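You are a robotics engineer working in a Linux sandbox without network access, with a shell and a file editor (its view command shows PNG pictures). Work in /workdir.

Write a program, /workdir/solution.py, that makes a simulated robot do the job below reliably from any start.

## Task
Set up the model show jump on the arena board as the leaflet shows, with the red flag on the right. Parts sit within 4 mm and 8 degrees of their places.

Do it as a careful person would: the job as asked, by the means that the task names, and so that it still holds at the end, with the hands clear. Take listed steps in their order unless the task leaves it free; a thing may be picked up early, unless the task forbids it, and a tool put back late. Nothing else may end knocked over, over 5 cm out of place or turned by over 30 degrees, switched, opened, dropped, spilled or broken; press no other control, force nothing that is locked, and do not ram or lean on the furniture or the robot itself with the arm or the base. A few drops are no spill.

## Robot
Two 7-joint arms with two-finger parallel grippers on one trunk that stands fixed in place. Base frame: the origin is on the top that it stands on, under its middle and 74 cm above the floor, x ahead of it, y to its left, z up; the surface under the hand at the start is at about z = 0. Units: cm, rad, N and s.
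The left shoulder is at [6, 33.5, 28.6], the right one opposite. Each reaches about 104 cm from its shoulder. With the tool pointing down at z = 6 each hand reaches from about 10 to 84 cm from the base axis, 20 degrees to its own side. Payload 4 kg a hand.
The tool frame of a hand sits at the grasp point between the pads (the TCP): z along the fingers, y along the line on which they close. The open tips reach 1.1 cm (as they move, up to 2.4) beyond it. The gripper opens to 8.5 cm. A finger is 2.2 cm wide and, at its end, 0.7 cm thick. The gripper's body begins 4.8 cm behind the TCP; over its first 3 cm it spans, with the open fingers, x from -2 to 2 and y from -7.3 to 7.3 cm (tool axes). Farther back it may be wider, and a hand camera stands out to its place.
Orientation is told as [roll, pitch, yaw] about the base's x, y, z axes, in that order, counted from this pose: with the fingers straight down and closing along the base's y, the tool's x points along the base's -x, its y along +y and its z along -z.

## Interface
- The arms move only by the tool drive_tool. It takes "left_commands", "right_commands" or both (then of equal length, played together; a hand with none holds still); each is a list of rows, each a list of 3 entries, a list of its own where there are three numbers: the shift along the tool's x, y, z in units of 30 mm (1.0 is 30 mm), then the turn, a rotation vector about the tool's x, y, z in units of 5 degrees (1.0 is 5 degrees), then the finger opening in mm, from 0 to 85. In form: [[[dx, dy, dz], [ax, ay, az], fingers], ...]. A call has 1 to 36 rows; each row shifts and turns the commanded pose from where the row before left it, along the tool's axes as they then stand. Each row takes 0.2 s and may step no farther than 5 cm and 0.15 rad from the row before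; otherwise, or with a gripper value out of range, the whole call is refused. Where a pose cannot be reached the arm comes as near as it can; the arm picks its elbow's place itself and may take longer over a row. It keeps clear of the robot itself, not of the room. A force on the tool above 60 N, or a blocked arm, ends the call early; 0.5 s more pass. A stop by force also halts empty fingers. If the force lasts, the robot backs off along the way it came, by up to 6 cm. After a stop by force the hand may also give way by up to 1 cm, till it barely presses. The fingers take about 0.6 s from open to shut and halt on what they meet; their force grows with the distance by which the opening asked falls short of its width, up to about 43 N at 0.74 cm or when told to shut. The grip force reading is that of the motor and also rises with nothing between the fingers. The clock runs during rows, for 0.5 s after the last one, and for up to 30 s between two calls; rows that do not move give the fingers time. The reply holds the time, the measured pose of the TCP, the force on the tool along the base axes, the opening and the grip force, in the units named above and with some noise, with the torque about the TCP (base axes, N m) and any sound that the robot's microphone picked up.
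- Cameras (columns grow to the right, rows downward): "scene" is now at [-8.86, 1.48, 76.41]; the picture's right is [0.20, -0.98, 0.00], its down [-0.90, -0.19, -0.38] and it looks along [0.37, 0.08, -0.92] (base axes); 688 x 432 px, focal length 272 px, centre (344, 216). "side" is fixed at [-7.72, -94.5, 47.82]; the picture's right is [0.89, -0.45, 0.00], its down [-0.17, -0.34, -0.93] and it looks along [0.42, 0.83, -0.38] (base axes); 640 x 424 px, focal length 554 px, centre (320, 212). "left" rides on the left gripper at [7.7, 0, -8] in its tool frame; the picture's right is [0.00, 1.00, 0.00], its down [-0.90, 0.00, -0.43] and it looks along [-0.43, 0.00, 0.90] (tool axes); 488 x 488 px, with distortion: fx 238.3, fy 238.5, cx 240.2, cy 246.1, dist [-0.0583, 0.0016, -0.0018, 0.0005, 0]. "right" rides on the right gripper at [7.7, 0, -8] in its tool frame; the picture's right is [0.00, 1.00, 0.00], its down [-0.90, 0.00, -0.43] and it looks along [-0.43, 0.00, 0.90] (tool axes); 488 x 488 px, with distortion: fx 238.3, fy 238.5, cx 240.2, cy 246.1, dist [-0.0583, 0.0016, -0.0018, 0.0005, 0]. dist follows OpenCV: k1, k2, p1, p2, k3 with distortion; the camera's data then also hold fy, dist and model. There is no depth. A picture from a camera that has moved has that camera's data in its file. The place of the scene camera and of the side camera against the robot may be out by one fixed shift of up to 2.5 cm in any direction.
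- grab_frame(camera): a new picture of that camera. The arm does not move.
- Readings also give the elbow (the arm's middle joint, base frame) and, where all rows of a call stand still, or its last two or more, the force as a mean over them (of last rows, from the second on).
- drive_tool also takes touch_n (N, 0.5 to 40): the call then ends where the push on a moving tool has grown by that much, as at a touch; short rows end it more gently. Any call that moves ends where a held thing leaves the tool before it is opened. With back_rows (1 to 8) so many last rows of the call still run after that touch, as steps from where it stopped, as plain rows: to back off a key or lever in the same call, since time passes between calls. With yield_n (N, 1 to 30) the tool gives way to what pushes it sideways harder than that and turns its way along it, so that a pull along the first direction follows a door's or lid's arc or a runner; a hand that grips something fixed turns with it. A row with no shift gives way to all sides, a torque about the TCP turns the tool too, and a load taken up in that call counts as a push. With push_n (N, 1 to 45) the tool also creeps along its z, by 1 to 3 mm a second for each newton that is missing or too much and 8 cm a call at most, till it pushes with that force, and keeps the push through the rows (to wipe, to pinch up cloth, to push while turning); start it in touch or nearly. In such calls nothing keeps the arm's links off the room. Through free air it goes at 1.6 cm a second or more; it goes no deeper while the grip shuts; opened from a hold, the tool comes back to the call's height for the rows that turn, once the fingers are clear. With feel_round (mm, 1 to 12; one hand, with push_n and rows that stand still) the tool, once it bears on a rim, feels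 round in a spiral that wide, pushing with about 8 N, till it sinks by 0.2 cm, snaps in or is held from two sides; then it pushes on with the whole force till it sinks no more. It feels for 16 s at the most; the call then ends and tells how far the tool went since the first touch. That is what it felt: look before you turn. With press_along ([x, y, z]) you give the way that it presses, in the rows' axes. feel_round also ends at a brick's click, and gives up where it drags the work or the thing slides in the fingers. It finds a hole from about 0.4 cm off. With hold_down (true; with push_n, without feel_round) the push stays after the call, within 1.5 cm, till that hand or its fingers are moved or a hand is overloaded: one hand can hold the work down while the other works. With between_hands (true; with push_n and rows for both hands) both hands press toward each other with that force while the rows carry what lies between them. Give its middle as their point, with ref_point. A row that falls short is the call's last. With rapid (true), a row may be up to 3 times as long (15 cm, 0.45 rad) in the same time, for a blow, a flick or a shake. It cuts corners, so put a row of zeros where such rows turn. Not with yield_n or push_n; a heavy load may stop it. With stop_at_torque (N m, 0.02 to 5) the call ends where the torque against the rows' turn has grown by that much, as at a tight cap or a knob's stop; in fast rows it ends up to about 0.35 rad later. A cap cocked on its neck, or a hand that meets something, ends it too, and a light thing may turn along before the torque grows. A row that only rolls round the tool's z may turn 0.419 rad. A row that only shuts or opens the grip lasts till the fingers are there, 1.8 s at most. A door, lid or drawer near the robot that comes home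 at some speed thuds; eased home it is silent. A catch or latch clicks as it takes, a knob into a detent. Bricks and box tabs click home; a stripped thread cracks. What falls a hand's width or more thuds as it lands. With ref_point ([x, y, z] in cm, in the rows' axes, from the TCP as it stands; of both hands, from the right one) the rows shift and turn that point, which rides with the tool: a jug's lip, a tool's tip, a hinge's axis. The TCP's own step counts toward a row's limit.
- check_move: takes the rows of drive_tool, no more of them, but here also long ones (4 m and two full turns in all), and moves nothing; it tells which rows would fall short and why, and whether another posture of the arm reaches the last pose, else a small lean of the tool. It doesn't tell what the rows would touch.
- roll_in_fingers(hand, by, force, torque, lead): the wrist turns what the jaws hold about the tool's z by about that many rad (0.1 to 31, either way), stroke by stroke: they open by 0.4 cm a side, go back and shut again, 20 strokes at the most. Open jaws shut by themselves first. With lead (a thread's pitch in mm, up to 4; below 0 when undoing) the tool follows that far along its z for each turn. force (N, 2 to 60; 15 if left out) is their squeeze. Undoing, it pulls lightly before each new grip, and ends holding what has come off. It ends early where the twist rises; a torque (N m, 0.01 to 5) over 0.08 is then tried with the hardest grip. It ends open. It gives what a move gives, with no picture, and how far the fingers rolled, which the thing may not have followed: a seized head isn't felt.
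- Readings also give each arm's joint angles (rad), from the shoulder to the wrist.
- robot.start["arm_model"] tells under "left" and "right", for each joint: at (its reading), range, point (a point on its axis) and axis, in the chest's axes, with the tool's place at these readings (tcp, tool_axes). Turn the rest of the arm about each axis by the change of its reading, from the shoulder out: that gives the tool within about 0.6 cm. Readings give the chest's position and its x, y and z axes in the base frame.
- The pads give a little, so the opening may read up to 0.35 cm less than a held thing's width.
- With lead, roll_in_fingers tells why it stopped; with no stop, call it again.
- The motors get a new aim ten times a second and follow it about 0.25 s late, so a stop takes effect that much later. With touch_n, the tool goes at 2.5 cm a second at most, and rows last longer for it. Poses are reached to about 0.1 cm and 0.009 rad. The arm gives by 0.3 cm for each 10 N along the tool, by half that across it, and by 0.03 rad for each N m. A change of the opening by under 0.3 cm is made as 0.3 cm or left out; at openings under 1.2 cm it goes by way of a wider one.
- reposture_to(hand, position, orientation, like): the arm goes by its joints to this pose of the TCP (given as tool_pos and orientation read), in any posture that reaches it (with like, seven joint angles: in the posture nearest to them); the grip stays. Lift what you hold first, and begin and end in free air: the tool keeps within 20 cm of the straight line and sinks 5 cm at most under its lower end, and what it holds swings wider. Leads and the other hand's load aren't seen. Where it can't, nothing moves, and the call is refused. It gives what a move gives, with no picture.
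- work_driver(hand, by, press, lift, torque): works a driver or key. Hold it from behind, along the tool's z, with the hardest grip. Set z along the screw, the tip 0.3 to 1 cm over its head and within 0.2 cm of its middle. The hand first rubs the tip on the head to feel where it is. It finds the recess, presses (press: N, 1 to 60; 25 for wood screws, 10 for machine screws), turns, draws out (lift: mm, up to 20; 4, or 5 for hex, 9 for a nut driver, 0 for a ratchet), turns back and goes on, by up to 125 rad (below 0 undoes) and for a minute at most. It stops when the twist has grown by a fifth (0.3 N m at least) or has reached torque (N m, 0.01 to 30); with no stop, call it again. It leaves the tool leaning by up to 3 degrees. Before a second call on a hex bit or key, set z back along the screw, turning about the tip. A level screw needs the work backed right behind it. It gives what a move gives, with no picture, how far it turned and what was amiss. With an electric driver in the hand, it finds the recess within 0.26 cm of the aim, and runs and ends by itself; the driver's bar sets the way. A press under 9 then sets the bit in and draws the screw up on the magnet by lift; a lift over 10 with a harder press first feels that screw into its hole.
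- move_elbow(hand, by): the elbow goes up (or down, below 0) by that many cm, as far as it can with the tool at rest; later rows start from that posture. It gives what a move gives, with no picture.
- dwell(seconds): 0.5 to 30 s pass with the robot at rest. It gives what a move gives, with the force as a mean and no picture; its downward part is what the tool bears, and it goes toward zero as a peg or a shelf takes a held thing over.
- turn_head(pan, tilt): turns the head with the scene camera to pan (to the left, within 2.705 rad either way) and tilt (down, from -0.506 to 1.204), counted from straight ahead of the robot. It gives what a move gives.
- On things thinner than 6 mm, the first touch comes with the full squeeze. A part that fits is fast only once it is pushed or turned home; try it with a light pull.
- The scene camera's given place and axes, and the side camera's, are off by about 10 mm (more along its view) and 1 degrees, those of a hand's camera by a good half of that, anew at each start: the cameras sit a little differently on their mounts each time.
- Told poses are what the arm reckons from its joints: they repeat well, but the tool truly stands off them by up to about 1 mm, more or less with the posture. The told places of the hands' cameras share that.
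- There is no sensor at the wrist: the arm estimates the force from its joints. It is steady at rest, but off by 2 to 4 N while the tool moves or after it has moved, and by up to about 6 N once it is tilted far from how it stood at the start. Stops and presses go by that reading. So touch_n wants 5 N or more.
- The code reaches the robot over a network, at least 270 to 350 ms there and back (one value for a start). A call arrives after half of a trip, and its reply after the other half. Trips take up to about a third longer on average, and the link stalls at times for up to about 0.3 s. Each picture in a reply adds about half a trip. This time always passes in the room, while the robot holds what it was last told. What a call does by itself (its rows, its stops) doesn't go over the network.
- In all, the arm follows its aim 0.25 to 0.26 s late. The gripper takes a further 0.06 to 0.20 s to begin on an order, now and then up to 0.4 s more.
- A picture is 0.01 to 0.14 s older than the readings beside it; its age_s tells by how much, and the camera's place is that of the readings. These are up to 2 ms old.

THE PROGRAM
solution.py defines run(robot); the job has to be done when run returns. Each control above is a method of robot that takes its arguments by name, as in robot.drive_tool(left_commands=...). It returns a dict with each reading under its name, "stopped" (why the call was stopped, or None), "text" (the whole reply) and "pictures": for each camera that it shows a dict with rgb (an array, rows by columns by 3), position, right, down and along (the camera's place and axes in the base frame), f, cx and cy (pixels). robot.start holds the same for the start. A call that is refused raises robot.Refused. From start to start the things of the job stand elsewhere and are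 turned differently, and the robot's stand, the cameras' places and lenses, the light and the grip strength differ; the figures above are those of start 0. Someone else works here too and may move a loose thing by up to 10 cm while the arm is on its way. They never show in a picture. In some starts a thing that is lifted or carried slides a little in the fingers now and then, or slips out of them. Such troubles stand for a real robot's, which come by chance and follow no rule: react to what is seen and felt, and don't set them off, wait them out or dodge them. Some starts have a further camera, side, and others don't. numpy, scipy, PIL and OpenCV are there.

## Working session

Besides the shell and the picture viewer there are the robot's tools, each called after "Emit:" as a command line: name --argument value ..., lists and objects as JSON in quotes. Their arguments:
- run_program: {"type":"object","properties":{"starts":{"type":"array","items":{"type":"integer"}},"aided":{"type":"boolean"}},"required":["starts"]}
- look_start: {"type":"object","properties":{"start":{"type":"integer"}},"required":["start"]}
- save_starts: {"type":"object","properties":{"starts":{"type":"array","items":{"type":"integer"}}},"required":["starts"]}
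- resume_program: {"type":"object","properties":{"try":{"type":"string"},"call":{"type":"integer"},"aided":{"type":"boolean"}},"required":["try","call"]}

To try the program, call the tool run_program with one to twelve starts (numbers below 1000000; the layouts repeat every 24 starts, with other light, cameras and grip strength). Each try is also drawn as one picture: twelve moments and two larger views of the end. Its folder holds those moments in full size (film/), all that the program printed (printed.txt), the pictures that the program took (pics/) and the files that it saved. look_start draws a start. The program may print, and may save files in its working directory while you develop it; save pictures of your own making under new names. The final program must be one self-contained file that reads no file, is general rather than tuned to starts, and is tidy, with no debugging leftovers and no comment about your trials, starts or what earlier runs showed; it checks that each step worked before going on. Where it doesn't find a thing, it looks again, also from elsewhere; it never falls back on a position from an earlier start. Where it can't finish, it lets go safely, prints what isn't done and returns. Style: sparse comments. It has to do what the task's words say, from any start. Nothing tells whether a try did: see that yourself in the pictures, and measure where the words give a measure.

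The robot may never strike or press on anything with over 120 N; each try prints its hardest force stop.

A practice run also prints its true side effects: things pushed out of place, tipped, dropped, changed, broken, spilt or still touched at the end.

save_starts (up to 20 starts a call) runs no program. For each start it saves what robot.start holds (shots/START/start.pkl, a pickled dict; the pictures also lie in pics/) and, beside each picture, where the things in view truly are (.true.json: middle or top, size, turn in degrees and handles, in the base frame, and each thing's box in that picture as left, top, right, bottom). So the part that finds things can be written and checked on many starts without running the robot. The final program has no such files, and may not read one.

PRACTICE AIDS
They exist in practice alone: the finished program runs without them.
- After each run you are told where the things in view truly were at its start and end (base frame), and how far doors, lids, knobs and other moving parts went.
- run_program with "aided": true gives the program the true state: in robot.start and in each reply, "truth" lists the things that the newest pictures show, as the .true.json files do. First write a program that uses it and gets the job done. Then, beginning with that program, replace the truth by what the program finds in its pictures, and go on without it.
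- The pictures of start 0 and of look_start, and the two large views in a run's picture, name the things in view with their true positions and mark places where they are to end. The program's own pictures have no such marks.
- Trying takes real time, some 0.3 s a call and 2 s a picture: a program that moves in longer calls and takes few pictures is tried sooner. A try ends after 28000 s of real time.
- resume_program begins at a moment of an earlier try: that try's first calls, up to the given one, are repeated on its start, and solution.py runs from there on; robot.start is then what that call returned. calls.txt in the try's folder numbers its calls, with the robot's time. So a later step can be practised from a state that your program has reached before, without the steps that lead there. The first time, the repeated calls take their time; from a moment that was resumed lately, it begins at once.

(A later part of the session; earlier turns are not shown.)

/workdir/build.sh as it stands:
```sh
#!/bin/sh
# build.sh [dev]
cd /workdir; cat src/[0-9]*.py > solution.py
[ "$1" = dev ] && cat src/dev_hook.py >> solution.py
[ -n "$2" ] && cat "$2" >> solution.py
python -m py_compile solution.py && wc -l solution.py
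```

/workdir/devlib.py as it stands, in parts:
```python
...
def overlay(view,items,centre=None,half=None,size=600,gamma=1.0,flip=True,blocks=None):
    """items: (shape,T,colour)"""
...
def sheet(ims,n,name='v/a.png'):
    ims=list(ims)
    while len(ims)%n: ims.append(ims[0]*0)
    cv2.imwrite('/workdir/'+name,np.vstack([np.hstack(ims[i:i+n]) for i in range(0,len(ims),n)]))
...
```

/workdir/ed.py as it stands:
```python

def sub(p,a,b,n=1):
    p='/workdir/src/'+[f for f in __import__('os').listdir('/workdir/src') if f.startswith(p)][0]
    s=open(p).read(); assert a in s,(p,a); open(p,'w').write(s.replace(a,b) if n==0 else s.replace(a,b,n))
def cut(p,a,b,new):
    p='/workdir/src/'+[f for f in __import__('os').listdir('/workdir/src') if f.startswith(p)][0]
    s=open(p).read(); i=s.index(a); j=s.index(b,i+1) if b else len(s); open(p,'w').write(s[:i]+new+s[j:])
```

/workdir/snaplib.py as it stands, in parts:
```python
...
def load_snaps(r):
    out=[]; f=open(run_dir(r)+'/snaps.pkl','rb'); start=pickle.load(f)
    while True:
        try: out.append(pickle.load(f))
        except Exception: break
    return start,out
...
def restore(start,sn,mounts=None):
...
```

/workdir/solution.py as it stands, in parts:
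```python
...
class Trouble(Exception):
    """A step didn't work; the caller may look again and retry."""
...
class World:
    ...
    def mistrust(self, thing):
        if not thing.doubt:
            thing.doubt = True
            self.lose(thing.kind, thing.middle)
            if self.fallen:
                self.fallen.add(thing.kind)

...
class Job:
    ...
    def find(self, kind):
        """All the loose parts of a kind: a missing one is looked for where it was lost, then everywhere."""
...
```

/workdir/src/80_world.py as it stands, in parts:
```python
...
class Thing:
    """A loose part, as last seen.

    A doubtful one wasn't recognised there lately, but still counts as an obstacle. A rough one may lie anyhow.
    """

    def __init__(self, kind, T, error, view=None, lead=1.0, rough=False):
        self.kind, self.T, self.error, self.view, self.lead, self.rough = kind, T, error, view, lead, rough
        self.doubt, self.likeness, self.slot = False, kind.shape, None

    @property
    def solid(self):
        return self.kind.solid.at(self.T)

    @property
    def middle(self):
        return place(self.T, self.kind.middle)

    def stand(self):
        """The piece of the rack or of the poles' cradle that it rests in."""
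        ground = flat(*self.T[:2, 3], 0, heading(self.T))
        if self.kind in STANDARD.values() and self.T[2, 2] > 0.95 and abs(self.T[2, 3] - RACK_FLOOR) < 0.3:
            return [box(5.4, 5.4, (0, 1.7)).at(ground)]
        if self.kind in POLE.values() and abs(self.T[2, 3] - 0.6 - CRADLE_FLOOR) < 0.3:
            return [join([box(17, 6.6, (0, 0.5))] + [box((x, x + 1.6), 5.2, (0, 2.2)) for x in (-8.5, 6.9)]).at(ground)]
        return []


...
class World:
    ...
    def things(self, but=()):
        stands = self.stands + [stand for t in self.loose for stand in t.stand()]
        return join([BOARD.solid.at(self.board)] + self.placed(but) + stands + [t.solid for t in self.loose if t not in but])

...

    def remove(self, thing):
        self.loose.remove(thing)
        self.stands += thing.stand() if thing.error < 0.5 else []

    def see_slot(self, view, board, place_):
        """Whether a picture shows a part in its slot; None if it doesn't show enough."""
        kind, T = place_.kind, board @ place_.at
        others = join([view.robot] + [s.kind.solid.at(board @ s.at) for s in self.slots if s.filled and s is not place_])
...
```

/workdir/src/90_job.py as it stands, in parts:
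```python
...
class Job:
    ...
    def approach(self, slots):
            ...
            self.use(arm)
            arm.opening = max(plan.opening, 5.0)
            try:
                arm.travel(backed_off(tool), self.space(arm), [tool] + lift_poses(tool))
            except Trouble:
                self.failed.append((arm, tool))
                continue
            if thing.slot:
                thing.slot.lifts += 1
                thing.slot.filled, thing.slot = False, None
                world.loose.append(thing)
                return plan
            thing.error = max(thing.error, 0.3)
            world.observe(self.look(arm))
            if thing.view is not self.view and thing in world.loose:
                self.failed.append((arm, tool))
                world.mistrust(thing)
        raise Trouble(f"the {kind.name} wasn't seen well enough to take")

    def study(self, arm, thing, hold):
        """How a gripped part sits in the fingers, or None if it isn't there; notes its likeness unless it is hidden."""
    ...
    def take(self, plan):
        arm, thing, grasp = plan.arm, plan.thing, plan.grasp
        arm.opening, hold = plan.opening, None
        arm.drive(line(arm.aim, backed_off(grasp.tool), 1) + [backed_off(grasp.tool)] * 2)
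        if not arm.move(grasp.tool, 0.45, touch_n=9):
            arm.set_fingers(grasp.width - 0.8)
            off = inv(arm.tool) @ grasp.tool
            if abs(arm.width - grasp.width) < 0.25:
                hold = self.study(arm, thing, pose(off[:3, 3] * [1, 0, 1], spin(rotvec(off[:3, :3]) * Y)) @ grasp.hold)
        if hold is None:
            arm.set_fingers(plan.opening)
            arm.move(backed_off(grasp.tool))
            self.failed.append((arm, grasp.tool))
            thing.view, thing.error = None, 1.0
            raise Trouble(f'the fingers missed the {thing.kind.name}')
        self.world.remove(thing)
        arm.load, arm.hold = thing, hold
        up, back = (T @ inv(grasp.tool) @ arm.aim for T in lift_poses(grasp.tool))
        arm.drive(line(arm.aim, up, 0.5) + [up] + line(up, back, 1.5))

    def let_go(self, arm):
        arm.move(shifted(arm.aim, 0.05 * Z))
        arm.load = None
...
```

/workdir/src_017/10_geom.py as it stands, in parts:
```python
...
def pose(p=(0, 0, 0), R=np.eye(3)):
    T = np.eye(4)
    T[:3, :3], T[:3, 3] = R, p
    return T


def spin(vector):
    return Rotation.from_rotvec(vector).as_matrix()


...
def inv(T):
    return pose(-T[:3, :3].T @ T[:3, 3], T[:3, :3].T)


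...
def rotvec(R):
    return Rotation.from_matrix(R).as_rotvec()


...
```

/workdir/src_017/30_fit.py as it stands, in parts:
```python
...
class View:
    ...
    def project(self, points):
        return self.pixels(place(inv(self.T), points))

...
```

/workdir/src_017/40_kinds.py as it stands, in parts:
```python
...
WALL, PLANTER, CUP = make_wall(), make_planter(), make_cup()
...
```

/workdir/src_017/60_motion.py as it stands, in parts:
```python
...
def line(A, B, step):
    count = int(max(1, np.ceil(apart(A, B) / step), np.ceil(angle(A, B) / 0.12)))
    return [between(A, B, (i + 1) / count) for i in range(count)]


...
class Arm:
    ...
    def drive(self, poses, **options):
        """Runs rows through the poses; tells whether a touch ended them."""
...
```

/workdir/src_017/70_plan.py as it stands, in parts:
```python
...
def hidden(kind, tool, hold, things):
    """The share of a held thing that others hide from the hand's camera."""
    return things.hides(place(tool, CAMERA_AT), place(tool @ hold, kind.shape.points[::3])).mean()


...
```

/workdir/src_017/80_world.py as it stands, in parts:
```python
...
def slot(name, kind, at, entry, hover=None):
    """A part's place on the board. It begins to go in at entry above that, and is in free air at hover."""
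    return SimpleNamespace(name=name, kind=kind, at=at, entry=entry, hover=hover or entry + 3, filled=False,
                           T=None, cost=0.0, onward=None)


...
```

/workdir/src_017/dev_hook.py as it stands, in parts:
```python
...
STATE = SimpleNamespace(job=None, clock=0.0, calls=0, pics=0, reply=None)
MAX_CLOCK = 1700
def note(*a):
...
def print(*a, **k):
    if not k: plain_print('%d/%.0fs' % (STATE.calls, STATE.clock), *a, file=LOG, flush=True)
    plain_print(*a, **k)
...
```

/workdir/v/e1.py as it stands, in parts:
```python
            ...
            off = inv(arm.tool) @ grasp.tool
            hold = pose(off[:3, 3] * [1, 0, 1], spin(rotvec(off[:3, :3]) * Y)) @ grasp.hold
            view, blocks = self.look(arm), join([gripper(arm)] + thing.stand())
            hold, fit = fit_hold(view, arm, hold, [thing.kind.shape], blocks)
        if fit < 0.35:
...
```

```bash
cd /workdir && grep -v "repos\|PIC\|see_slot\|observe" runs/025_start59/log.txt | cut -c1-190 | head -100
```

```text
4/1974s choose None (2.4s)
4/1974s drag_clear (False, 'white flag', '[29.9   8.65  1.8 ] y-168.9 t0.0') (5.2s)
10/1999s     drive r <module>>take 3 [28.1   5.14 12.48] y-81.2 t0.2 err [-0.03  0.01 -0.  ] 0.21 w 7.52 F [1.9, -1.7, 0.0] q [ 1.   0.5  0.   1.8  0.   0.8 -2.5]  
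11/2004s     drive r take>move 19 [28.11  5.1   3.94] y-81.2 t0.2 err [-0.02 -0.03 -0.04] 0.17 w 7.52 F [0.4, 0.9, 4.0] q [ 1.1  0.7  0.   1.9 -0.   0.6 -2.5]  
12/2005s     drive r take>set_fingers 3 [28.12  5.09  3.97] y-81.2 t0.2 err [-0.   -0.03  0.  ] 0.12 w 6.01 F [0.1, -0.3, 3.1] q [ 1.1  0.7  0.   1.9 -0.   0.6 -2.4]  
13/2005s grip fit 0.15 moved [-0.02 -0.   -0.02] [ 0. -0. -0.]
14/2008s     drive r take>set_fingers 3 [28.12  5.09  3.96] y-81.2 t0.2 err [-0.   -0.02 -0.01] 0.08 w 7.48 F [0.2, -0.3, 2.9] q [ 1.1  0.7  0.   1.9 -0.   0.6 -2.4]  
15/2009s     drive r take>move 3 [28.14  5.1  12.55] y-81.3 t0.3 err [ 0.01 -0.03  0.07] 0.30 w 7.48 F [-1.7, -0.5, -0.1] q [ 1.1  0.5  0.   1.8 -0.   0.8 -2.4]  
15/2009s Trying again: the fingers missed the planter.
15/2009s choose ('planter', '[28.13  5.13  1.3 ] y8.8 t0.0', 'left', 'w', 6.0, '[28.13  5.13  3.98] y98.8 t0.0', 'the left planter', 'cost 1.0') (3.8s)
16/2020s     drive r park>travel 31 [  1.54 -58.61  49.9 ] y-99.9 t0.1 err [ 0.03  0.01 -0.1 ] 0.15 w 7.48 F [1.8, -1.6, -0.4] q [-0.6 -0.2  0.9  1.3  0.2  1.9 -0.2]  
21/2034s     drive l approach>travel 2 [28.17  5.12 12.45] y98.9 t0.2 err [ 0.04 -0.01 -0.03] 0.22 w 7.56 F [-1.3, 1.3, 1.1] q [ 0.9  0.4 -0.   2.1  0.   0.7 -2.6]  
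22/2034s choose ('planter', '[28.18  5.17  1.33] y8.8 t0.0', 'left', 'w', 6.0, '[28.18  5.17  4.01] y98.8 t0.0', 'the left planter', 'cost -0.2') (3.9s)
23/2040s     drive l <module>>take 3 [28.17  5.12 12.48] y98.9 t0.2 err [-0.01 -0.05 -0.03] 0.21 w 7.56 F [-1.3, 1.3, 1.0] q [ 0.9  0.4 -0.   2.1  0.   0.7 -2.6]  
24/2045s     drive l take>move 19 [28.21  5.23  3.96] y98.9 t0.2 err [ 0.03  0.06 -0.05] 0.21 w 7.56 F [-2.6, 1.4, 1.2] q [ 0.9  0.6  0.   2.2 -0.   0.4 -2.6]  
25/2047s     drive l take>set_fingers 3 [28.19  5.23  4.  ] y98.9 t0.2 err [0.   0.04 0.01] 0.19 w 6.01 F [-1.5, 1.6, 1.0] q [ 0.9  0.6  0.   2.2 -0.   0.4 -2.6]  
27/2050s     drive l <module>>take 9 [28.24  5.2  10.  ] y98.9 t0.2 err [ 0.05 -0.    0.  ] 0.26 w 6.01 F [-1.0, 2.4, -0.6] q [ 0.9  0.4  0.   2.1 -0.   0.6 -2.6]  
28/2058s     drive l bring>travel 33 [28.21  5.08  7.43] y-81.3 t0.4 err [ 0.07  0.   -0.04] 0.26 w 6.01 F [-1.3, 1.9, 0.8] q [ 0.4  0.6 -0.6  2.1  0.6  0.6 -0.1]  
29/2058s see_load ('score 0.80', 'moved', [-0.06, 0.03, -0.0], [-0.1, -0.1, 0.1]) (0.1s)
29/2058s see_board [32.19 11.41 -0.02] y8.6 t0.0 (0.1s)
29/2058s sight_slot ('[28.11  5.11  3.95] y-81.3 t0.1', 'off', [0.1, -0.01, 3.48]) (0.2s)
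30/2061s     drive l fit_in>poise 5 [28.15  5.09  5.28] y-81.4 t0.4 err [ 0.04 -0.02 -0.07] 0.35 w 6.01 F [-2.4, 2.0, 1.4] q [ 0.5  0.6 -0.6  2.1  0.7  0.6 -0.1]  
31/2061s see_load ('score 0.71', 'moved', [-0.07, -0.04, -0.02], [0.0, 0.1, 0.0]) (0.1s)
31/2061s see_board [32.2  11.39  0.11] y8.9 t0.0 (0.1s)
31/2061s sight_slot ('[28.12  5.    4.06] y-81.0 t0.2', 'off', [0.03, 0.1, 1.22]) (0.2s)
32/2065s     drive l fit_in>lower 16 [28.13  4.97  4.52] y-81.4 t0.4 err [ 0.04 -0.03  1.1 ] 0.24 w 6.01 F [-1.1, 1.1, 0.9] q [ 0.5  0.7 -0.6  2.1  0.7  0.5 -0.1] TOUCH 
33/2065s see_load ('score 0.70', 'moved', [0.06, 0.03, 0.07], [-0.0, -0.1, 0.0]) (0.1s)
33/2065s see_board [32.22 11.38  0.08] y8.9 t0.0 (0.1s)
33/2065s sight_slot ('[28.15  5.05  4.1 ] y-81.0 t0.1', 'off', [-0.02, -0.07, 0.42]) (0.2s)
33/2065s standing_off above 0.43 beside 0.07 (0.0s)
34/2068s     drive l fit_in>poise 4 [28.14  5.1   5.43] y-80.8 t0.3 err [-0.01  0.05 -0.07] 0.31 w 6.01 F [-1.4, 1.7, 0.0] q [ 0.5  0.6 -0.6  2.1  0.7  0.6 -0.1]  
35/2068s see_load ('score 0.71', 'moved', [-0.05, -0.0, 0.02], [0.0, 0.1, 0.0]) (0.1s)
35/2068s see_board [32.19 11.39  0.09] y8.8 t0.0 (0.1s)
35/2068s sight_slot ('[28.13  5.01  4.13] y-81.1 t0.1', 'off', [0.02, 0.07, 1.3]) (0.2s)
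36/2071s     drive l fit_in>lower 16 [28.15  4.98  4.48] y-80.8 t0.3 err [ 0.02 -0.01  0.91] 0.22 w 6.01 F [-1.7, 2.5, 2.2] q [ 0.5  0.6 -0.5  2.1  0.7  0.5 -0.1] TOUCH 
37/2071s see_load ('score 0.66', 'moved', [0.44, -0.0, 1.06], [-0.0, -4.5, 0.0]) (0.1s)
37/2071s see_board [32.22 11.41  0.01] y8.8 t0.0 (0.1s)
37/2071s sight_slot ('[28.03  5.75  5.07] y-81.0 t4.4', 'off', [0.09, -0.5, -0.62]) (0.2s)
37/2071s standing_off above -0.53 beside 0.51 (0.0s)
38/2075s     drive l fit_in>poise 7 [28.06  5.72  6.48] y-80.8 t4.3 err [ 0.03 -0.03  0.01] 0.24 w 6.01 F [-1.1, 2.7, -0.9] q [ 0.4  0.6 -0.6  2.2  0.6  0.5 -0.1]  
39/2075s see_load ('score 0.65', 'moved', [0.25, -0.06, 0.5], [0.0, 12.0, -0.0]) (0.1s)
39/2075s see_board [32.24 11.42 -0.03] y8.8 t0.0 (0.1s)
39/2075s sight_slot ('[28.09  5.15  5.59] y-81.0 t7.6', 'off', [0.12, -0.31, 0.97]) (0.3s)
40/2078s     drive l fit_in>poise 5 [28.12  5.18  6.93] y-80.8 t7.6 err [ 0.03  0.03 -0.06] 0.23 w 6.01 F [-1.2, 2.6, 1.5] q [ 0.5  0.7 -0.6  2.   0.6  0.8 -0.1]  
41/2078s see_load ('score 0.61', 'moved', [0.81, -0.07, -0.29], [-0.0, 11.3, 0.0]) (0.1s)
41/2078s see_board [32.24 11.39  0.09] y8.9 t0.0 (0.1s)
41/2078s sight_slot ('[28.04  5.11  5.61] y-80.8 t19.0', 'off', [0.21, -0.75, 1.4]) (0.3s)
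42/2080s     drive l fit_in>poise 4 [28.05  5.11  7.01] y-80.8 t18.8 err [0.01 0.   0.  ] 0.17 w 6.01 F [0.0, 1.3, 1.5] q [ 0.6  0.8 -0.6  1.8  0.5  1.1 -0.1]  
43/2080s see_load ('score 0.63', 'moved', [-1.13, -0.03, 0.72], [0.0, -13.4, -0.0]) (0.1s)
43/2080s see_board [32.2  11.32  0.08] y8.9 t0.0 (0.1s)
43/2080s sight_slot ('[28.    4.83  6.1 ] y-80.9 t5.5', 'off', [-0.11, 1.34, 1.09]) (0.3s)
44/2083s     drive l fit_in>poise 5 [27.95  4.83  7.54] y-80.9 t5.6 err [-0.05  0.    0.04] 0.14 w 6.01 F [-2.2, 1.5, 0.3] q [ 0.5  0.6 -0.6  2.   0.6  0.8 -0.1]  
45/2083s see_load ('score 0.59', 'moved', [0.89, -0.0, -0.46], [-0.1, 12.3, 0.0]) (0.1s)
45/2083s see_board [32.22 11.38  0.07] y8.8 t0.0 (0.1s)
45/2083s sight_slot ('[28.01  4.88  5.77] y-80.9 t17.9', 'off', [0.1, -0.97, 1.82]) (0.3s)
45/2083s Trying again: the planter didn't come to rest over its place.
46/2091s     drive l bring>travel 33 [34.15 -5.68  8.41] y90.5 t17.8 err [-0.01  0.04  0.02] 0.32 w 6.01 F [-1.5, 3.3, -0.9] q [ 0.7  0.6 -0.1  2.  -0.4  0.4 -2.1]  
47/2091s see_load ('score 0.46', 'moved', [-1.69, 0.07, -0.6], [-0.0, -11.2, 0.0]) (0.1s)
48/2094s     drive l bring>travel 8 [34.09 -4.97  7.52] y90.3 t6.9 err [-0.    0.   -0.05] 0.26 w 6.01 F [-1.1, 2.2, 0.1] q [ 0.9  0.6  0.1  1.8 -0.2  0.6 -2.3]  
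49/2094s see_load ('score 0.66', 'moved', [-0.11, 0.0, 0.1], [0.0, -2.4, -0.0]) (0.1s)
50/2100s     drive l put_down>lower 20 [34.09 -5.05  3.08] y90.3 t4.3 err [-0.   -0.04 -0.02] 0.28 w 6.01 F [-2.3, 3.0, 1.4] q [ 1.   0.7  0.1  1.8 -0.2  0.5 -2.3]  
51/2101s     drive l let_go>move 1 [34.09 -5.05  3.08] y90.3 t4.3 err [-0.   -0.03 -0.06] 0.20 w 6.01 F [-2.3, 3.0, 1.5] q [ 1.   0.7  0.1  1.8 -0.2  0.5 -2.3]  
52/2103s     drive l let_go>set_fingers 3 [34.09 -5.05  3.08] y90.3 t4.3 err [-0.   -0.02 -0.04] 0.14 w 6.87 F [-2.4, 3.0, 1.7] q [ 1.   0.7  0.1  1.8 -0.2  0.5 -2.3]  
53/2105s     drive l put_down>let_go 7 [34.04 -4.44 11.61] y90.2 t4.4 err [-0.07 -0.03  0.02] 0.20 w 6.87 F [-0.8, 2.7, 0.8] q [ 1.   0.6  0.1  1.8 -0.2  0.8 -2.3]  
55/2109s     drive l look_from>travel 9 [31.19 12.56 24.05] y78.1 t0.3 err [-0.03 -0.16  0.05] 0.34 w 8.48 F [-1.6, 1.9, 0.0] q [ 0.8  0.1  0.2  2.  -0.   1.1 -2. ]  
56/2109s see_board [32.28 11.4   0.05] y8.8 t0.1 (0.3s)
56/2109s choose ('white flag', '[29.87  8.58  1.8 ] y-170.7 t0.0', 'left', 'w', 2.09, '[30.12  7.1   4.69] y99.3 t37.0', 'STAGE', 'cost 5.0') (2.7s)
57/2117s     drive l approach>travel 7 [30.95  2.07 11.46] y99.1 t37.1 err [ 0.    0.02 -0.02] 0.32 w 5.0 F [-1.1, -1.2, 4.0] q [ 1.2  0.9  0.2  1.4  0.1  1.5 -2.7]  
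58/2117s choose ('white flag', '[29.93  8.53  1.8 ] y-170.6 t0.0', 'left', 'w', 2.09, '[30.17  7.05  4.69] y99.4 t37.0', 'STAGE', 'cost 4.2') (2.6s)
59/2122s     drive l <module>>take 3 [31.    2.03 11.49] y99.6 t37.1 err [-0.01  0.03  0.01] 0.23 w 3.6 F [-0.5, -0.4, 4.2] q [ 1.2  0.9  0.2  1.4  0.1  1.5 -2.7]  
60/2126s     drive l take>move 19 [30.19  7.16  4.69] y99.6 t37.1 err [ 0.02  0.11 -0.  ] 0.23 w 3.6 F [-1.0, -0.6, 2.8] q [ 1.2  0.9  0.2  1.6  0.1  1.2 -2.7]  
61/2128s     drive l take>set_fingers 3 [30.18  7.15  4.7 ] y99.6 t37.1 err [0.   0.07 0.01] 0.16 w 2.09 F [-1.0, -0.8, 3.1] q [ 1.2  0.9  0.2  1.6  0.1  1.2 -2.7]  
62/2128s grip fit 0.86 moved [-0.02 -0.01 -0.03] [ 0.  -0.3 -0. ]
62/2128s likeness 106 (0.0s)
63/2131s     drive l <module>>take 8 [30.57  4.75  9.91] y99.6 t37.1 err [-0.    0.02  0.02] 0.11 w 2.09 F [-0.1, 0.8, 2.3] q [ 1.2  0.9  0.2  1.5  0.1  1.4 -2.7]  
64/2140s     drive l bring>travel 36 [31.47 -9.73 16.24] y-95.0 t32.2 err [-0.06  0.04  0.03] 0.11 w 2.09 F [-1.7, 2.2, -0.1] q [ 0.2  1.  -1.   1.5  0.2  1.1  0.6]  
65/2143s     drive l bring>travel 11 [ 34.26 -12.32   6.81] y-134.9 t37.5 err [-0.02  0.01 -0.07] 0.20 w 2.09 F [-0.4, 2.9, -0.6] q [ 0.1  1.2 -1.1  1.5  0.5  0.8  1.2]  
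66/2143s see_load ('score 0.76', 'moved', [-0.02, 0.07, -0.04], [0.0, 0.0, 0.0]) (0.1s)
67/2148s     drive l put_down>lower 21 [ 34.27 -12.42   2.86] y-134.9 t37.5 err [-0.05 -0.02  0.58] 0.07 w 2.09 F [-1.4, 3.1, 1.0] q [ 0.1  1.3 -1.1  1.5  0.6  0.8  1.3] TOUCH 
68/2149s     drive l let_go>move 1 [ 34.27 -12.43   2.86] y-134.9 t37.5 err [ 0.   -0.01 -0.05] 0.05 w 2.09 F [-1.3, 3.1, 0.5] q [ 0.1  1.3 -1.1  1.5  0.6  0.8  1.3]  
69/2151s     drive l let_go>set_fingers 3 [ 34.28 -12.44   2.91] y-134.9 t37.5 err [ 0.01 -0.02  0.02] 0.04 w 2.93 F [-1.4, 2.4, -0.5] q [ 0.1  1.3 -1.1  1.5  0.6  0.8  1.3]  
70/2154s     drive l put_down>let_go 7 [37.85 -8.77  9.74] y-134.9 t37.5 err [-0.07 -0.    0.09] 0.12 w 2.93 F [-1.0, 2.6, -0.4] q [ 0.   1.2 -1.2  1.5  0.5  1.   1.3]  
71/2154s choose ('planter', '[34.11 -5.5   0.  ] y-0.5 t0.0', 'left', 'w', 6.0, '[34.11 -5.5   2.68] y-90.5 t0.0', 'the left planter', 'cost 0.2') (0.1s)
72/2159s     drive l approach>travel 17 [34.09 -5.54 11.21] y-90.8 t0.1 err [-0.02 -0.04  0.03] 0.30 w 7.56 F [-1.2, 0.1, 1.1] q [ 0.5  0.7 -0.7  1.7  0.5  1.   0.2]  
73/2159s choose ('planter', '[34.01 -5.55  0.  ] y-0.6 t0.0', 'left', 'w', 6.0, '[34.01 -5.55  2.68] y-90.6 t0.0', 'the left planter', 'cost -0.6') (0.1s)
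74/2161s     drive l <module>>take 3 [34.   -5.55 11.2 ] y-90.8 t0.1 err [-0.01  0.    0.02] 0.25 w 7.56 F [-1.2, 1.1, 1.2] q [ 0.5  0.7 -0.7  1.7  0.5  0.9  0.2]  
75/2166s     drive l take>move 19 [34.07 -5.57  2.66] y-90.8 t0.1 err [ 0.06 -0.02 -0.02] 0.25 w 7.56 F [-2.1, 0.1, 1.1] q [ 0.6  0.9 -0.6  1.7  0.7  0.8  0.1]  
76/2168s     drive l take>set_fingers 3 [34.08 -5.56  2.69] y-90.8 t0.1 err [ 0.05 -0.    0.01] 0.18 w 6.01 F [-2.2, -0.1, 1.1] q [ 0.6  0.9 -0.6  1.7  0.7  0.8  0.1]  
77/2168s grip fit 0.68 moved [-0.04  0.04 -0.05] [ 0.  -0.1 -0.1]
77/2168s likeness 235 (0.0s)
78/2172s     drive l <module>>take 8 [34.05 -5.62  8.56] y-90.8 t0.1 err [ 0.01 -0.06 -0.12] 0.12 w 6.01 F [-1.6, -0.1, -0.6] q [ 0.5  0.8 -0.7  1.7  0.6  0.9  0.1]  
79/2176s     drive l bring>travel 13 [28.25  5.14  7.45] y-81.3 t0.2 err [ 0.02 -0.02  0.01] 0.19 w 6.01 F [-1.4, 0.7, 0.2] q [ 0.5  0.6 -0.6  2.1  0.6  0.6 -0.1]  
80/2176s see_load ('score 0.84', 'moved', [-0.02, -0.02, -0.0], [-0.0, -0.2, -0.0]) (0.2s)
80/2176s see_board [32.2  11.39 -0.02] y8.7 t0.1 (0.1s)
80/2176s sight_slot ('[28.11  5.14  3.91] y-81.4 t0.2', 'off', [0.14, 0.0, 3.54]) (0.4s)
81/2179s     drive l fit_in>poise 6 [28.1   5.13  5.24] y-81.3 t0.0 err [-0.01 -0.01 -0.07] 0.22 w 6.01 F [-2.8, 1.6, 0.2] q [ 0.5  0.6 -0.6  2.1  0.6  0.5 -0.1]  
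82/2179s see_load ('score 0.80', 'moved', [0.02, -0.04, -0.05], [0.0, 0.3, -0.0]) (0.2s)
82/2179s see_board [32.23 11.38  0.13] y8.9 t0.0 (0.1s)
82/2179s sight_slot ('[28.13  5.12  4.02] y-81.2 t0.1', 'off', [-0.02, 0.01, 1.22]) (0.4s)
83/2184s     drive l fit_in>lower 16 [28.08  5.15  4.36] y-81.3 t0.1 err [-0.05  0.02  0.98] 0.19 w 6.01 F [-1.1, 1.5, 0.8] q [ 0.5  0.6 -0.5  2.1  0.7  0.5 -0.1] TOUCH 
```

```bash
cd /workdir && export OMP_NUM_THREADS=1 && for d in runs/021_* runs/018_* runs/022_* runs/023_*; do echo $d $(grep -c "take>study" $d/log.txt) $(grep -c "grip fit" $d/log.txt) $(grep "grip fit" $d/log.txt | awk '{print $4}' | sort -n | head -3); done; grep "PIC" runs/025_start59/log.txt | head -5; ./build.sh; cat > k4.py <<'E'
from snaplib import *
start,sn=load_snaps('/workdir/runs/025_start59')
ims=[]
for i in (1,3):
    job,arm,v=restore(start,sn[i]); w=job.world
    th=[t for t in w.loose if t.kind is PLANTER][0]
    print(hidden(PLANTER,arm.tool,inv(arm.tool)@th.T,w.things([th])))
    ims.append(overlay(v,[(PLANTER.shape,th.T,(0,255,255))],centre=v.project(th.middle),half=130,size=600))
sheet(ims,2)
E
python k4.py
```

```text
runs/021_start1 15 13 0.50 0.65 0.65
runs/021_start13 15 14 0.58 0.59 0.64
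runs/021_start14 16 15 0.44 0.66 0.69
runs/021_start18 17 15 0.54 0.55 0.61
runs/021_start19 17 15 0.48 0.60 0.60
runs/021_start9 15 14 0.56 0.60 0.64
runs/018_start26 17 16 0.60 0.63 0.66
runs/018_start36 16 14 0.64 0.64 0.69
runs/018_start39 16 15 0.51 0.56 0.56
runs/018_start47 17 15 0.51 0.63 0.66
runs/022_start3 24 23 0.44 0.50 0.51
runs/022_start6 25 24 0.06 0.28 0.53
runs/023_start53 20 19 0.48 0.54 0.56
runs/023_start55 31 29 0.47 0.47 0.58
runs/023_start56 26 24 0.42 0.49 0.55
runs/023_start58 28 25 0.47 0.51 0.55
4/1974s PIC 0 scene <module>>survey>look_over_all
13/2005s PIC 1 right <module>>take>study
22/2034s PIC 2 left _run_code><module>>approach
26/2047s PIC 3 left <module>>take>study
29/2058s PIC 4 left <module>>fit_in>sight_slot
2387 solution.py
0.46296296296296297
1.0
```

View /workdir/v/a.png

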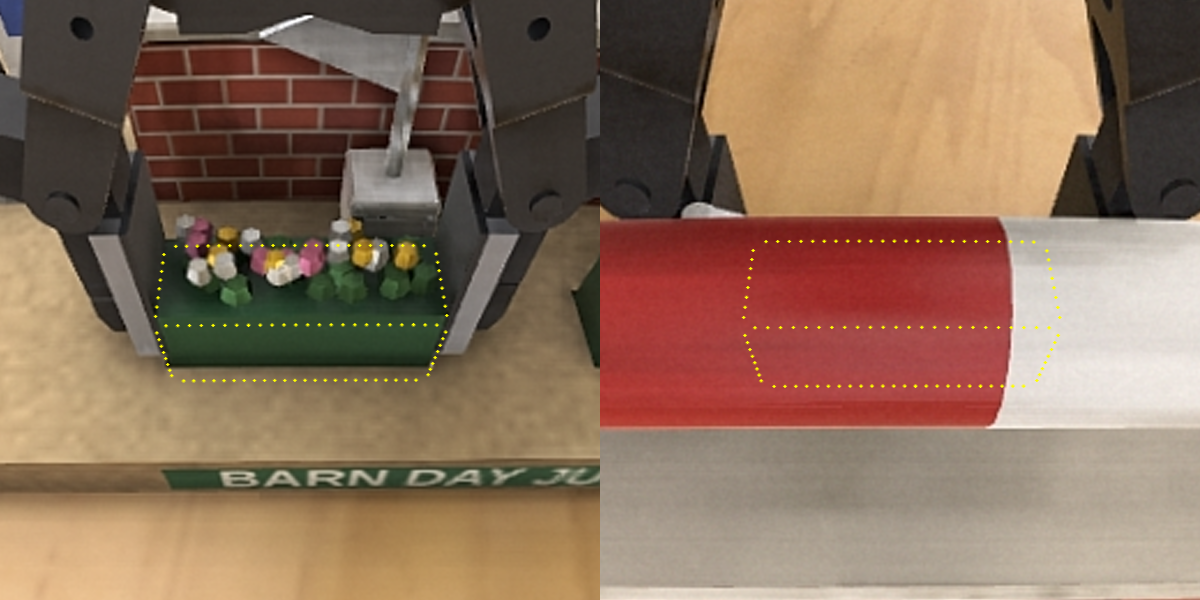

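```bash
cd /workdir && export OMP_NUM_THREADS=1 && python - <<'E'
from ed import *
sub('90', """                thing.slot.lifts += 1
                thing.slot.filled, thing.slot = False, None
                world.loose.append(thing)
""", "")
sub('80', """    def remove(self, thing):
        self.loose.remove(thing)
        self.stands += thing.stand() if thing.error < 0.5 else []
""", """    def remove(self, thing):
        if thing.slot:
            thing.slot.filled, thing.slot.lifts = False, thing.slot.lifts + 1
        else:
            self.loose.remove(thing)
            self.stands += thing.stand() if thing.error < 0.5 else []
""")
sub('80', "A rough one may lie anyhow.\n", "A rough one may lie anyhow.\n    One with a slot still sits in the jump and is to be lifted off.\n")
sub('90', """                hold = self.study(arm, thing, pose(off[:3, 3] * [1, 0, 1], spin(rotvec(off[:3, :3]) * Y)) @ grasp.hold)
""", """                hold = pose(off[:3, 3] * [1, 0, 1], spin(rotvec(off[:3, :3]) * Y)) @ grasp.hold
                hold = hold if thing.slot else self.study(arm, thing, hold)
""")
sub('90', """        arm.drive(line(arm.aim, up, 0.5) + [up] + line(up, back, 1.5))
""", """        arm.drive(line(arm.aim, up, 0.5) + [up] + line(up, back, 1.5))
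        if thing.slot:
            self.study(arm, thing, hold)
""")
E
./build.sh dev src/dev_resume.py
```

```text
2495 solution.py
```

Emit:
resume_program --try "024_start59" --call 620 --aided true

```text
start 59: the program ran to its end; ended at 2274 s after 120 calls; force stops 0; side effects: none; picture: runs/026_start59/film.png
truly, at the start (base frame, cm): arena board middle [32.1, 11.3, 0.9], turned 9.0 degrees; short standard middle [44.7, 46.8, 6.6], turned -101.0 degrees; jump cup middle [25.2, -6.7, 0.8], turned 164.0 degrees; short standard middle [42.6, 35.8, 6.6], turned -101.0 degrees; jump cup middle [43.1, -27.4, 0.8], turned -50.0 degrees; red striped pole middle [22.2, 42.0, 1.8], turned -78.0 degrees; tall standard middle [45.8, 52.3, 8.6], turned -101.0 degrees; jump cup middle [31.5, -10.6, 0.8], turned 25.0 degrees; tall standard middle [43.7, 41.3, 8.6], turned -101.0 degrees; jump cup middle [39.4, -5.0, 0.8], turned 30.0 degrees; blue striped pole middle [27.1, 43.0, 1.8], turned -78.0 degrees; brick wall middle [20.7, -25.9, 2.5], turned -100.0 degrees; flower planter middle [27.9, -20.6, 1.6], turned -122.0 degrees; white flag middle [48.6, -14.7, 3.0], turned 123.0 degrees; flower planter middle [39.0, -16.4, 1.6], turned 176.0 degrees; red flag middle [41.5, -11.2, 3.0], turned 35.0 degrees
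truly, at the end (base frame, cm): arena board middle [32.2, 11.3, 0.9], turned 9.0 degrees; short standard middle [18.8, 9.2, 6.7], turned -81.0 degrees; jump cup middle [19.0, 15.5, 11.9], turned 9.0 degrees; short standard middle [45.6, 13.4, 6.7], turned -81.0 degrees; jump cup middle [19.9, 9.3, 8.9], turned 9.0 degrees; red striped pole middle [32.2, 11.3, 9.1], turned -171.0 degrees; tall standard middle [17.9, 15.3, 8.7], turned 99.0 degrees; jump cup middle [44.5, 13.2, 8.9], turned -171.0 degrees; tall standard middle [44.6, 19.5, 8.7], turned -81.0 degrees; jump cup middle [43.5, 19.3, 11.9], turned -171.0 degrees; blue striped pole middle [31.4, 17.4, 12.1], turned -171.0 degrees; brick wall middle [32.2, 11.3, 3.8], turned 9.0 degrees; flower planter middle [28.1, 5.0, 2.9], turned 9.0 degrees; white flag middle [16.9, 15.2, 18.4], turned -171.0 degrees; flower planter middle [38.0, 6.6, 2.9], turned -171.0 degrees; red flag middle [45.6, 19.7, 18.4], turned 9.0 degrees
The jump is set up.
```

```bash
cd /workdir && grep -v "drive\|repos\|PIC\|see_slot\|observe\|see_board" runs/026_start59/log.txt | cut -c1-190 | head -60; sed -i "s|RESUME = .*|RESUME = ('/workdir/runs/024_start65/snaps.pkl', 113)|" src/dev_resume.py; ./build.sh dev src/dev_resume.py
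```

```text
4/1974s choose None (2.4s)
4/1974s drag_clear (False, 'white flag', '[29.9   8.65  1.8 ] y-168.9 t0.0') (5.4s)
14/2008s grip fit 0.86 moved [-0.16 -0.   -0.1 ] [ 0.1 -0.2 -0.1]
14/2008s likeness 248 (0.0s)
16/2012s see_load ('score 0.86', 'moved', [-0.17, 0.01, -0.18], [0.1, -0.2, -0.1]) (0.2s)
21/2023s choose ('white flag', '[29.9   8.65  1.8 ] y-168.9 t0.0', 'right', 'w', 2.09, '[30.19  7.18  4.69] y-78.9 t37.0', 'STAGE', 'cost 4.7') (2.5s)
23/2030s choose ('planter', '[25.93 -6.06  0.  ] y-0.0 t0.0', 'right', 'w', 6.0, '[25.93 -6.06  2.68] y-90.0 t0.0', 'the left planter', 'cost 0.2') (0.1s)
25/2035s choose ('planter', '[26.03 -6.02  0.  ] y-0.3 t0.0', 'right', 'w', 6.0, '[26.03 -6.02  2.68] y-90.3 t0.0', 'the left planter', 'cost -0.6') (0.1s)
29/2044s grip fit 0.81 moved [-0.05 -0.02 -0.07] [ 0.  0. -0.]
29/2044s likeness 235 (0.0s)
32/2050s see_load ('score 0.86', 'moved', [0.01, 0.02, 0.01], [0.0, -0.1, -0.0]) (0.2s)
32/2050s sight_slot ('[28.08  5.13  3.82] y-81.2 t0.2', 'off', [0.05, -0.06, 3.41]) (0.4s)
34/2053s see_load ('score 0.83', 'moved', [-0.01, -0.05, -0.02], [-0.0, -0.1, 0.0]) (0.2s)
34/2053s sight_slot ('[28.07  5.08  3.92] y-81.1 t0.1', 'off', [-0.08, 0.03, 1.2]) (0.4s)
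36/2058s see_load ('score 0.73', 'moved', [0.01, 0.02, 0.03], [0.1, 0.0, -0.1]) (0.2s)
36/2058s sight_slot ('[28.11  5.14  3.85] y-81.2 t0.2', 'off', [-0.01, 0.03, 0.05]) (0.3s)
36/2058s standing_off above 0.06 beside 0.03 (0.0s)
53/2100s triangulate ('white flag', '[29.86  8.55  1.8 ] y-168.2 t0.0', 'up 1.00', [0.86, 0.84, 0.85], 'lead 0.37') (1.5s)
55/2106s triangulate ('white flag', '[29.91  8.5   1.82] y-170.8 t0.0', 'up 1.00', [0.86, 0.79, 0.84, 0.95], 'lead 0.54') (1.9s)
55/2106s choose None (2.5s)
55/2106s drag_clear (False, 'white flag', '[29.91  8.5   1.82] y-170.8 t0.0') (2.9s)
61/2130s grip fit 0.15 moved [-0.05  0.   -0.05] [-0.  -0.1  0. ]
63/2133s see_load ('score 0.83', 'moved', [-0.11, 0.0, -0.08], [-0.1, -0.0, 0.1]) (0.1s)
68/2144s choose ('white flag', '[29.91  8.5   1.82] y-170.8 t0.0', 'right', 'w', 2.09, '[30.15  7.02  4.71] y99.2 t37.0', 'STAGE', 'cost 5.0') (2.4s)
70/2151s choose ('white flag', '[29.89  8.58  1.8 ] y-170.9 t0.0', 'right', 'w', 2.09, '[30.13  7.1   4.69] y99.1 t37.0', 'STAGE', 'cost 4.2') (2.3s)
74/2162s grip fit 0.92 moved [-0.06 -0.   -0.07] [-0.  -0.1  0.1]
74/2162s likeness 116 (0.0s)
78/2175s see_load ('score 0.83', 'moved', [0.02, -0.11, -0.07], [-0.1, 0.2, 0.0]) (0.1s)
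83/2186s choose ('planter', '[26.12 -5.9   0.  ] y-0.1 t0.0', 'right', 'w', 6.0, '[26.12 -5.9   2.68] y-90.1 t0.0', 'the left planter', 'cost 0.2') (0.1s)
85/2191s choose ('planter', '[26.02 -5.77  0.  ] y-0.3 t0.0', 'right', 'w', 6.0, '[26.02 -5.78  2.68] y-90.3 t0.0', 'the left planter', 'cost -0.6') (0.1s)
89/2200s grip fit 0.79 moved [-0.06 -0.   -0.06] [ 0.   0.1 -0. ]
89/2200s likeness 244 (0.0s)
92/2207s see_load ('score 0.87', 'moved', [-0.03, 0.05, 0.03], [0.0, -0.3, 0.0]) (0.2s)
92/2207s sight_slot ('[28.13  5.07  3.93] y-81.1 t0.2', 'off', [0.02, -0.08, 3.37]) (0.4s)
94/2210s see_load ('score 0.83', 'moved', [-0.01, -0.07, -0.06], [0.0, 0.0, -0.0]) (0.2s)
94/2210s sight_slot ('[28.13  5.01  3.93] y-81.1 t0.2', 'off', [0.08, 0.05, 1.38]) (0.4s)
96/2215s see_load ('score 0.83', 'moved', [0.06, -0.02, 0.04], [-0.0, 0.0, 0.0]) (0.2s)
96/2215s sight_slot ('[28.09  5.05  3.91] y-81.0 t0.1', 'off', [-0.04, 0.06, -0.01]) (0.3s)
96/2215s standing_off above -0.01 beside 0.07 (0.0s)
100/2221s choose ('white flag', '[41.33 -6.83  0.  ] y45.0 t0.0', 'right', 'w', 2.09, '[41.33 -6.83  2.7 ] y45.0 t0.0', 'the white flag', 'cost 0.6') (0.1s)
102/2227s choose ('white flag', '[41.26 -6.89  0.  ] y44.9 t0.0', 'right', 'w', 2.09, '[41.26 -6.89  2.7 ] y44.9 t0.0', 'the white flag', 'cost -0.3') (0.0s)
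106/2236s grip fit 1.00 moved [0.04 0.08 0.01] [ 0. -0.  0.]
106/2236s likeness 149 (0.0s)
109/2245s see_load ('score 0.74', 'moved', [-0.1, -0.01, -0.04], [-0.0, -0.1, 0.0]) (0.2s)
109/2245s sight_slot ('[17.9  15.28 18.18] y-171.0 t0.1', 'off', [-0.0, -0.12, 4.31]) (0.4s)
111/2248s see_load ('score 0.73', 'moved', [0.0, 0.03, -0.02], [0.0, 0.1, 0.0]) (0.2s)
111/2248s sight_slot ('[17.87 15.26 18.13] y-171.0 t0.1', 'off', [0.03, -0.02, 2.29]) (0.4s)
113/2255s see_load ('score 0.75', 'moved', [0.03, -0.0, -0.0], [0.0, 0.1, 0.0]) (0.2s)
113/2255s sight_slot ('[17.91 15.28 18.13] y-171.1 t0.1', 'off', [-0.01, 0.07, -0.03]) (0.4s)
113/2255s standing_off above -0.02 beside 0.07 (0.0s)
120/2274s The jump is set up.
2495 solution.py
```

Emit:
resume_program --try "024_start65" --call 379 --aided true

```text
start 65: the program ran to its end; ended at 1308 s after 96 calls; force stops 0; side effects: none; picture: runs/027_start65/film.png
truly, at the start (base frame, cm): arena board middle [29.2, 18.1, 0.9], turned -92.0 degrees; short standard middle [38.4, 51.2, 6.6], turned -87.0 degrees; jump cup middle [46.2, 21.4, 0.8], turned -127.0 degrees; short standard middle [39.0, 40.0, 6.6], turned -87.0 degrees; jump cup middle [12.3, 4.9, 0.8], turned -14.0 degrees; red striped pole middle [19.4, 52.1, 1.8], turned -80.0 degrees; tall standard middle [38.1, 56.8, 8.6], turned -87.0 degrees; jump cup middle [46.8, 7.5, 0.8], turned 137.0 degrees; tall standard middle [38.7, 45.6, 8.6], turned -87.0 degrees; jump cup middle [32.0, -5.8, 0.8], turned -75.0 degrees; blue striped pole middle [24.3, 53.0, 1.8], turned -80.0 degrees; brick wall middle [23.0, -16.7, 2.5], turned -84.0 degrees; flower planter middle [32.1, -17.5, 1.6], turned -7.0 degrees; white flag middle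 [47.1, -8.9, 3.0], turned 75.0 degrees; flower planter middle [13.5, -12.3, 1.6], turned 112.0 degrees; red flag middle [39.8, -17.3, 3.0], turned 139.0 degrees
truly, at the end (base frame, cm): arena board middle [29.2, 18.1, 0.9], turned -92.0 degrees; short standard middle [29.7, 31.6, 6.7], turned 88.0 degrees; jump cup middle [35.9, 30.3, 11.9], turned -92.0 degrees; short standard middle [28.6, 4.6, 6.7], turned -92.0 degrees; jump cup middle [28.6, 5.7, 8.9], turned 88.0 degrees; red striped pole middle [29.2, 18.2, 9.1], turned 87.0 degrees; tall standard middle [34.8, 4.4, 8.7], turned -92.0 degrees; jump cup middle [34.9, 5.4, 11.9], turned 88.0 degrees; tall standard middle [35.9, 31.4, 8.7], turned -92.0 degrees; jump cup middle [29.7, 30.6, 8.9], turned -92.0 degrees; blue striped pole middle [35.4, 17.8, 12.1], turned -92.0 degrees; brick wall middle [29.2, 18.1, 3.8], turned 88.0 degrees; flower planter middle [23.8, 23.3, 2.9], turned -92.0 degrees; white flag middle [36.0, 32.4, 18.4], turned 88.0 degrees; flower planter middle [23.5, 13.4, 2.9], turned -92.0 degrees; red flag middle [34.8, 3.4, 18.4], turned -93.0 degrees
The jump is set up.
```

```bash
cd /workdir && ls runs | tail -5 && sed -n '/    def approach/,/    def let_go/p' src/90_job.py && grep -v "drive\|repos\|PIC\|see_slot\|see_board" runs/026_start59/log.txt | sed -n '6,12p' | cut -c1-220; pgrep -fa fdrop
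```

```text
024_start65
024_start68
025_start59
026_start59
027_start65
    def approach(self, slots):
        """Brings a hand over a part and looks, till the plan rests on a close, fresh picture."""
        world, kind = self.world, slots[0].kind
        for _ in range(10):
            things = self.find(kind)
            plan = self.choose(things, slots)
            if plan is None and any(map(self.drag_clear, things)):
                continue
            plan = plan or first(map(self.uncovering, things))
            if plan is None:
                for thing in things:
                    world.mistrust(thing)
                raise Trouble(f'no way to take the {kind.name}')
            arm, thing, tool = plan.arm, plan.thing, plan.grasp.tool
            if thing.rough:
                self.examine(thing)
                continue
            if (thing.view is self.view and self.view.tool is arm.tool and apart(arm.tool, backed_off(tool)) < 2.5
                    and angle(arm.tool, tool) < 0.2):
                if thing.lead > 0.2:
                    return plan
                world.observe(self.look_at(thing.middle, thing.middle[None]) or self.look(arm))
                continue
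            self.use(arm)
            arm.opening = max(plan.opening, 5.0)
            try:
                arm.travel(backed_off(tool), self.space(arm), [tool] + lift_poses(tool))
            except Trouble:
                self.failed.append((arm, tool))
                continue
            if thing.slot:
                return plan
            thing.error = max(thing.error, 0.3)
            world.observe(self.look(arm))
            if thing.view is not self.view and thing in world.loose:
                self.failed.append((arm, tool))
                world.mistrust(thing)
        raise Trouble(f"the {kind.name} wasn't seen well enough to take")

    def study(self, arm, thing, hold):
        """How a gripped part sits in the fingers, or None if it isn't there; notes its likeness unless it is hidden."""
        view, others = self.look(arm), self.world.things([thing])
        thing.likeness = thing.kind.shape
        if hidden(thing.kind, arm.tool, hold, others) > 0.45:
            return hold
        hold, fit = fit_hold(view, arm, hold, [thing.kind.shape], gripper(arm) + others)
        if fit > 0.35:
            thing.likeness = likeness(view, thing.kind, arm.tool @ hold, gripper(arm) + others)
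            return hold

    def take(self, plan):
        arm, thing, grasp = plan.arm, plan.thing, plan.grasp
        arm.opening, hold = plan.opening, None
        arm.drive(line(arm.aim, backed_off(grasp.tool), 1) + [backed_off(grasp.tool)] * 2)
        if not arm.move(grasp.tool, 0.45, touch_n=9):
            arm.set_fingers(grasp.width - 0.8)
            off = inv(arm.tool) @ grasp.tool
            if abs(arm.width - grasp.width) < 0.25:
                hold = pose(off[:3, 3] * [1, 0, 1], spin(rotvec(off[:3, :3]) * Y)) @ grasp.hold
                hold = hold if thing.slot else self.study(arm, thing, hold)
        if hold is None:
            arm.set_fingers(plan.opening)
            arm.move(backed_off(grasp.tool))
            self.failed.append((arm, grasp.tool))
            thing.view, thing.error = None, 1.0
            raise Trouble(f'the fingers missed the {thing.kind.name}')
        self.world.remove(thing)
        arm.load, arm.hold = thing, hold
        up, back = (T @ inv(grasp.tool) @ arm.aim for T in lift_poses(grasp.tool))
        arm.drive(line(arm.aim, up, 0.5) + [up] + line(up, back, 1.5))
        if thing.slot:
            self.study(arm, thing, hold)

    def let_go(self, arm):
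16/2012s see_load ('score 0.86', 'moved', [-0.17, 0.01, -0.18], [0.1, -0.2, -0.1]) (0.2s)
21/2023s observe ('lack', [], [('planter', '[26.03 -6.06  0.  ] y-0.3 t0.0', 0.11, 1.0)]) (0.2s)
21/2023s choose ('white flag', '[29.9   8.65  1.8 ] y-168.9 t0.0', 'right', 'w', 2.09, '[30.19  7.18  4.69] y-78.9 t37.0', 'STAGE', 'cost 4.7') (2.5s)
23/2030s observe ('lack', [], [('planter', '[25.93 -6.06  0.  ] y-0.0 t0.0', 0.09, 1.0)]) (0.2s)
23/2030s choose ('planter', '[25.93 -6.06  0.  ] y-0.0 t0.0', 'right', 'w', 6.0, '[25.93 -6.06  2.68] y-90.0 t0.0', 'the left planter', 'cost 0.2') (0.1s)
25/2035s observe ('lack', ['white flag'], [('white flag', '[29.9   8.65  1.8 ] y-168.9 t0.0', 0.3, 'DOUBT'), ('planter', '[26.03 -6.02  0.  ] y-0.3 t0.0', 0.11, 1.0)]) (0.2s)
25/2035s choose ('planter', '[26.03 -6.02  0.  ] y-0.3 t0.0', 'right', 'w', 6.0, '[26.03 -6.02  2.68] y-90.3 t0.0', 'the left planter', 'cost -0.6') (0.1s)
```

```bash
cd /workdir && export OMP_NUM_THREADS=1 && python - <<'E'
from ed import *
sub('90', """                self.failed.append((arm, tool))
                world.mistrust(thing)
        raise Trouble(f"the {kind.name} wasn't seen well enough to take")
""", """                self.failed.append((arm, tool))
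                world.mistrust(thing)
                self.find(thing.kind)
        raise Trouble(f"the {kind.name} wasn't seen well enough to take")
""")
E
rm -rf src_018; cp -r src src_018; sed -i 's/^MAX_CLOCK = 1700/MAX_CLOCK = 2600/' src/dev_hook.py; ./build.sh dev; tail -3 solution.py
```

```text
2471 solution.py
    pickle.dump({k: v for k, v in robot.start.items() if k != 'pictures'}, SNAP)
    plain_run(Recorder(robot))
    print('sim %.0f s, real %.0f s, %d pictures' % (STATE.clock, time.time() - t, STATE.pics))
```

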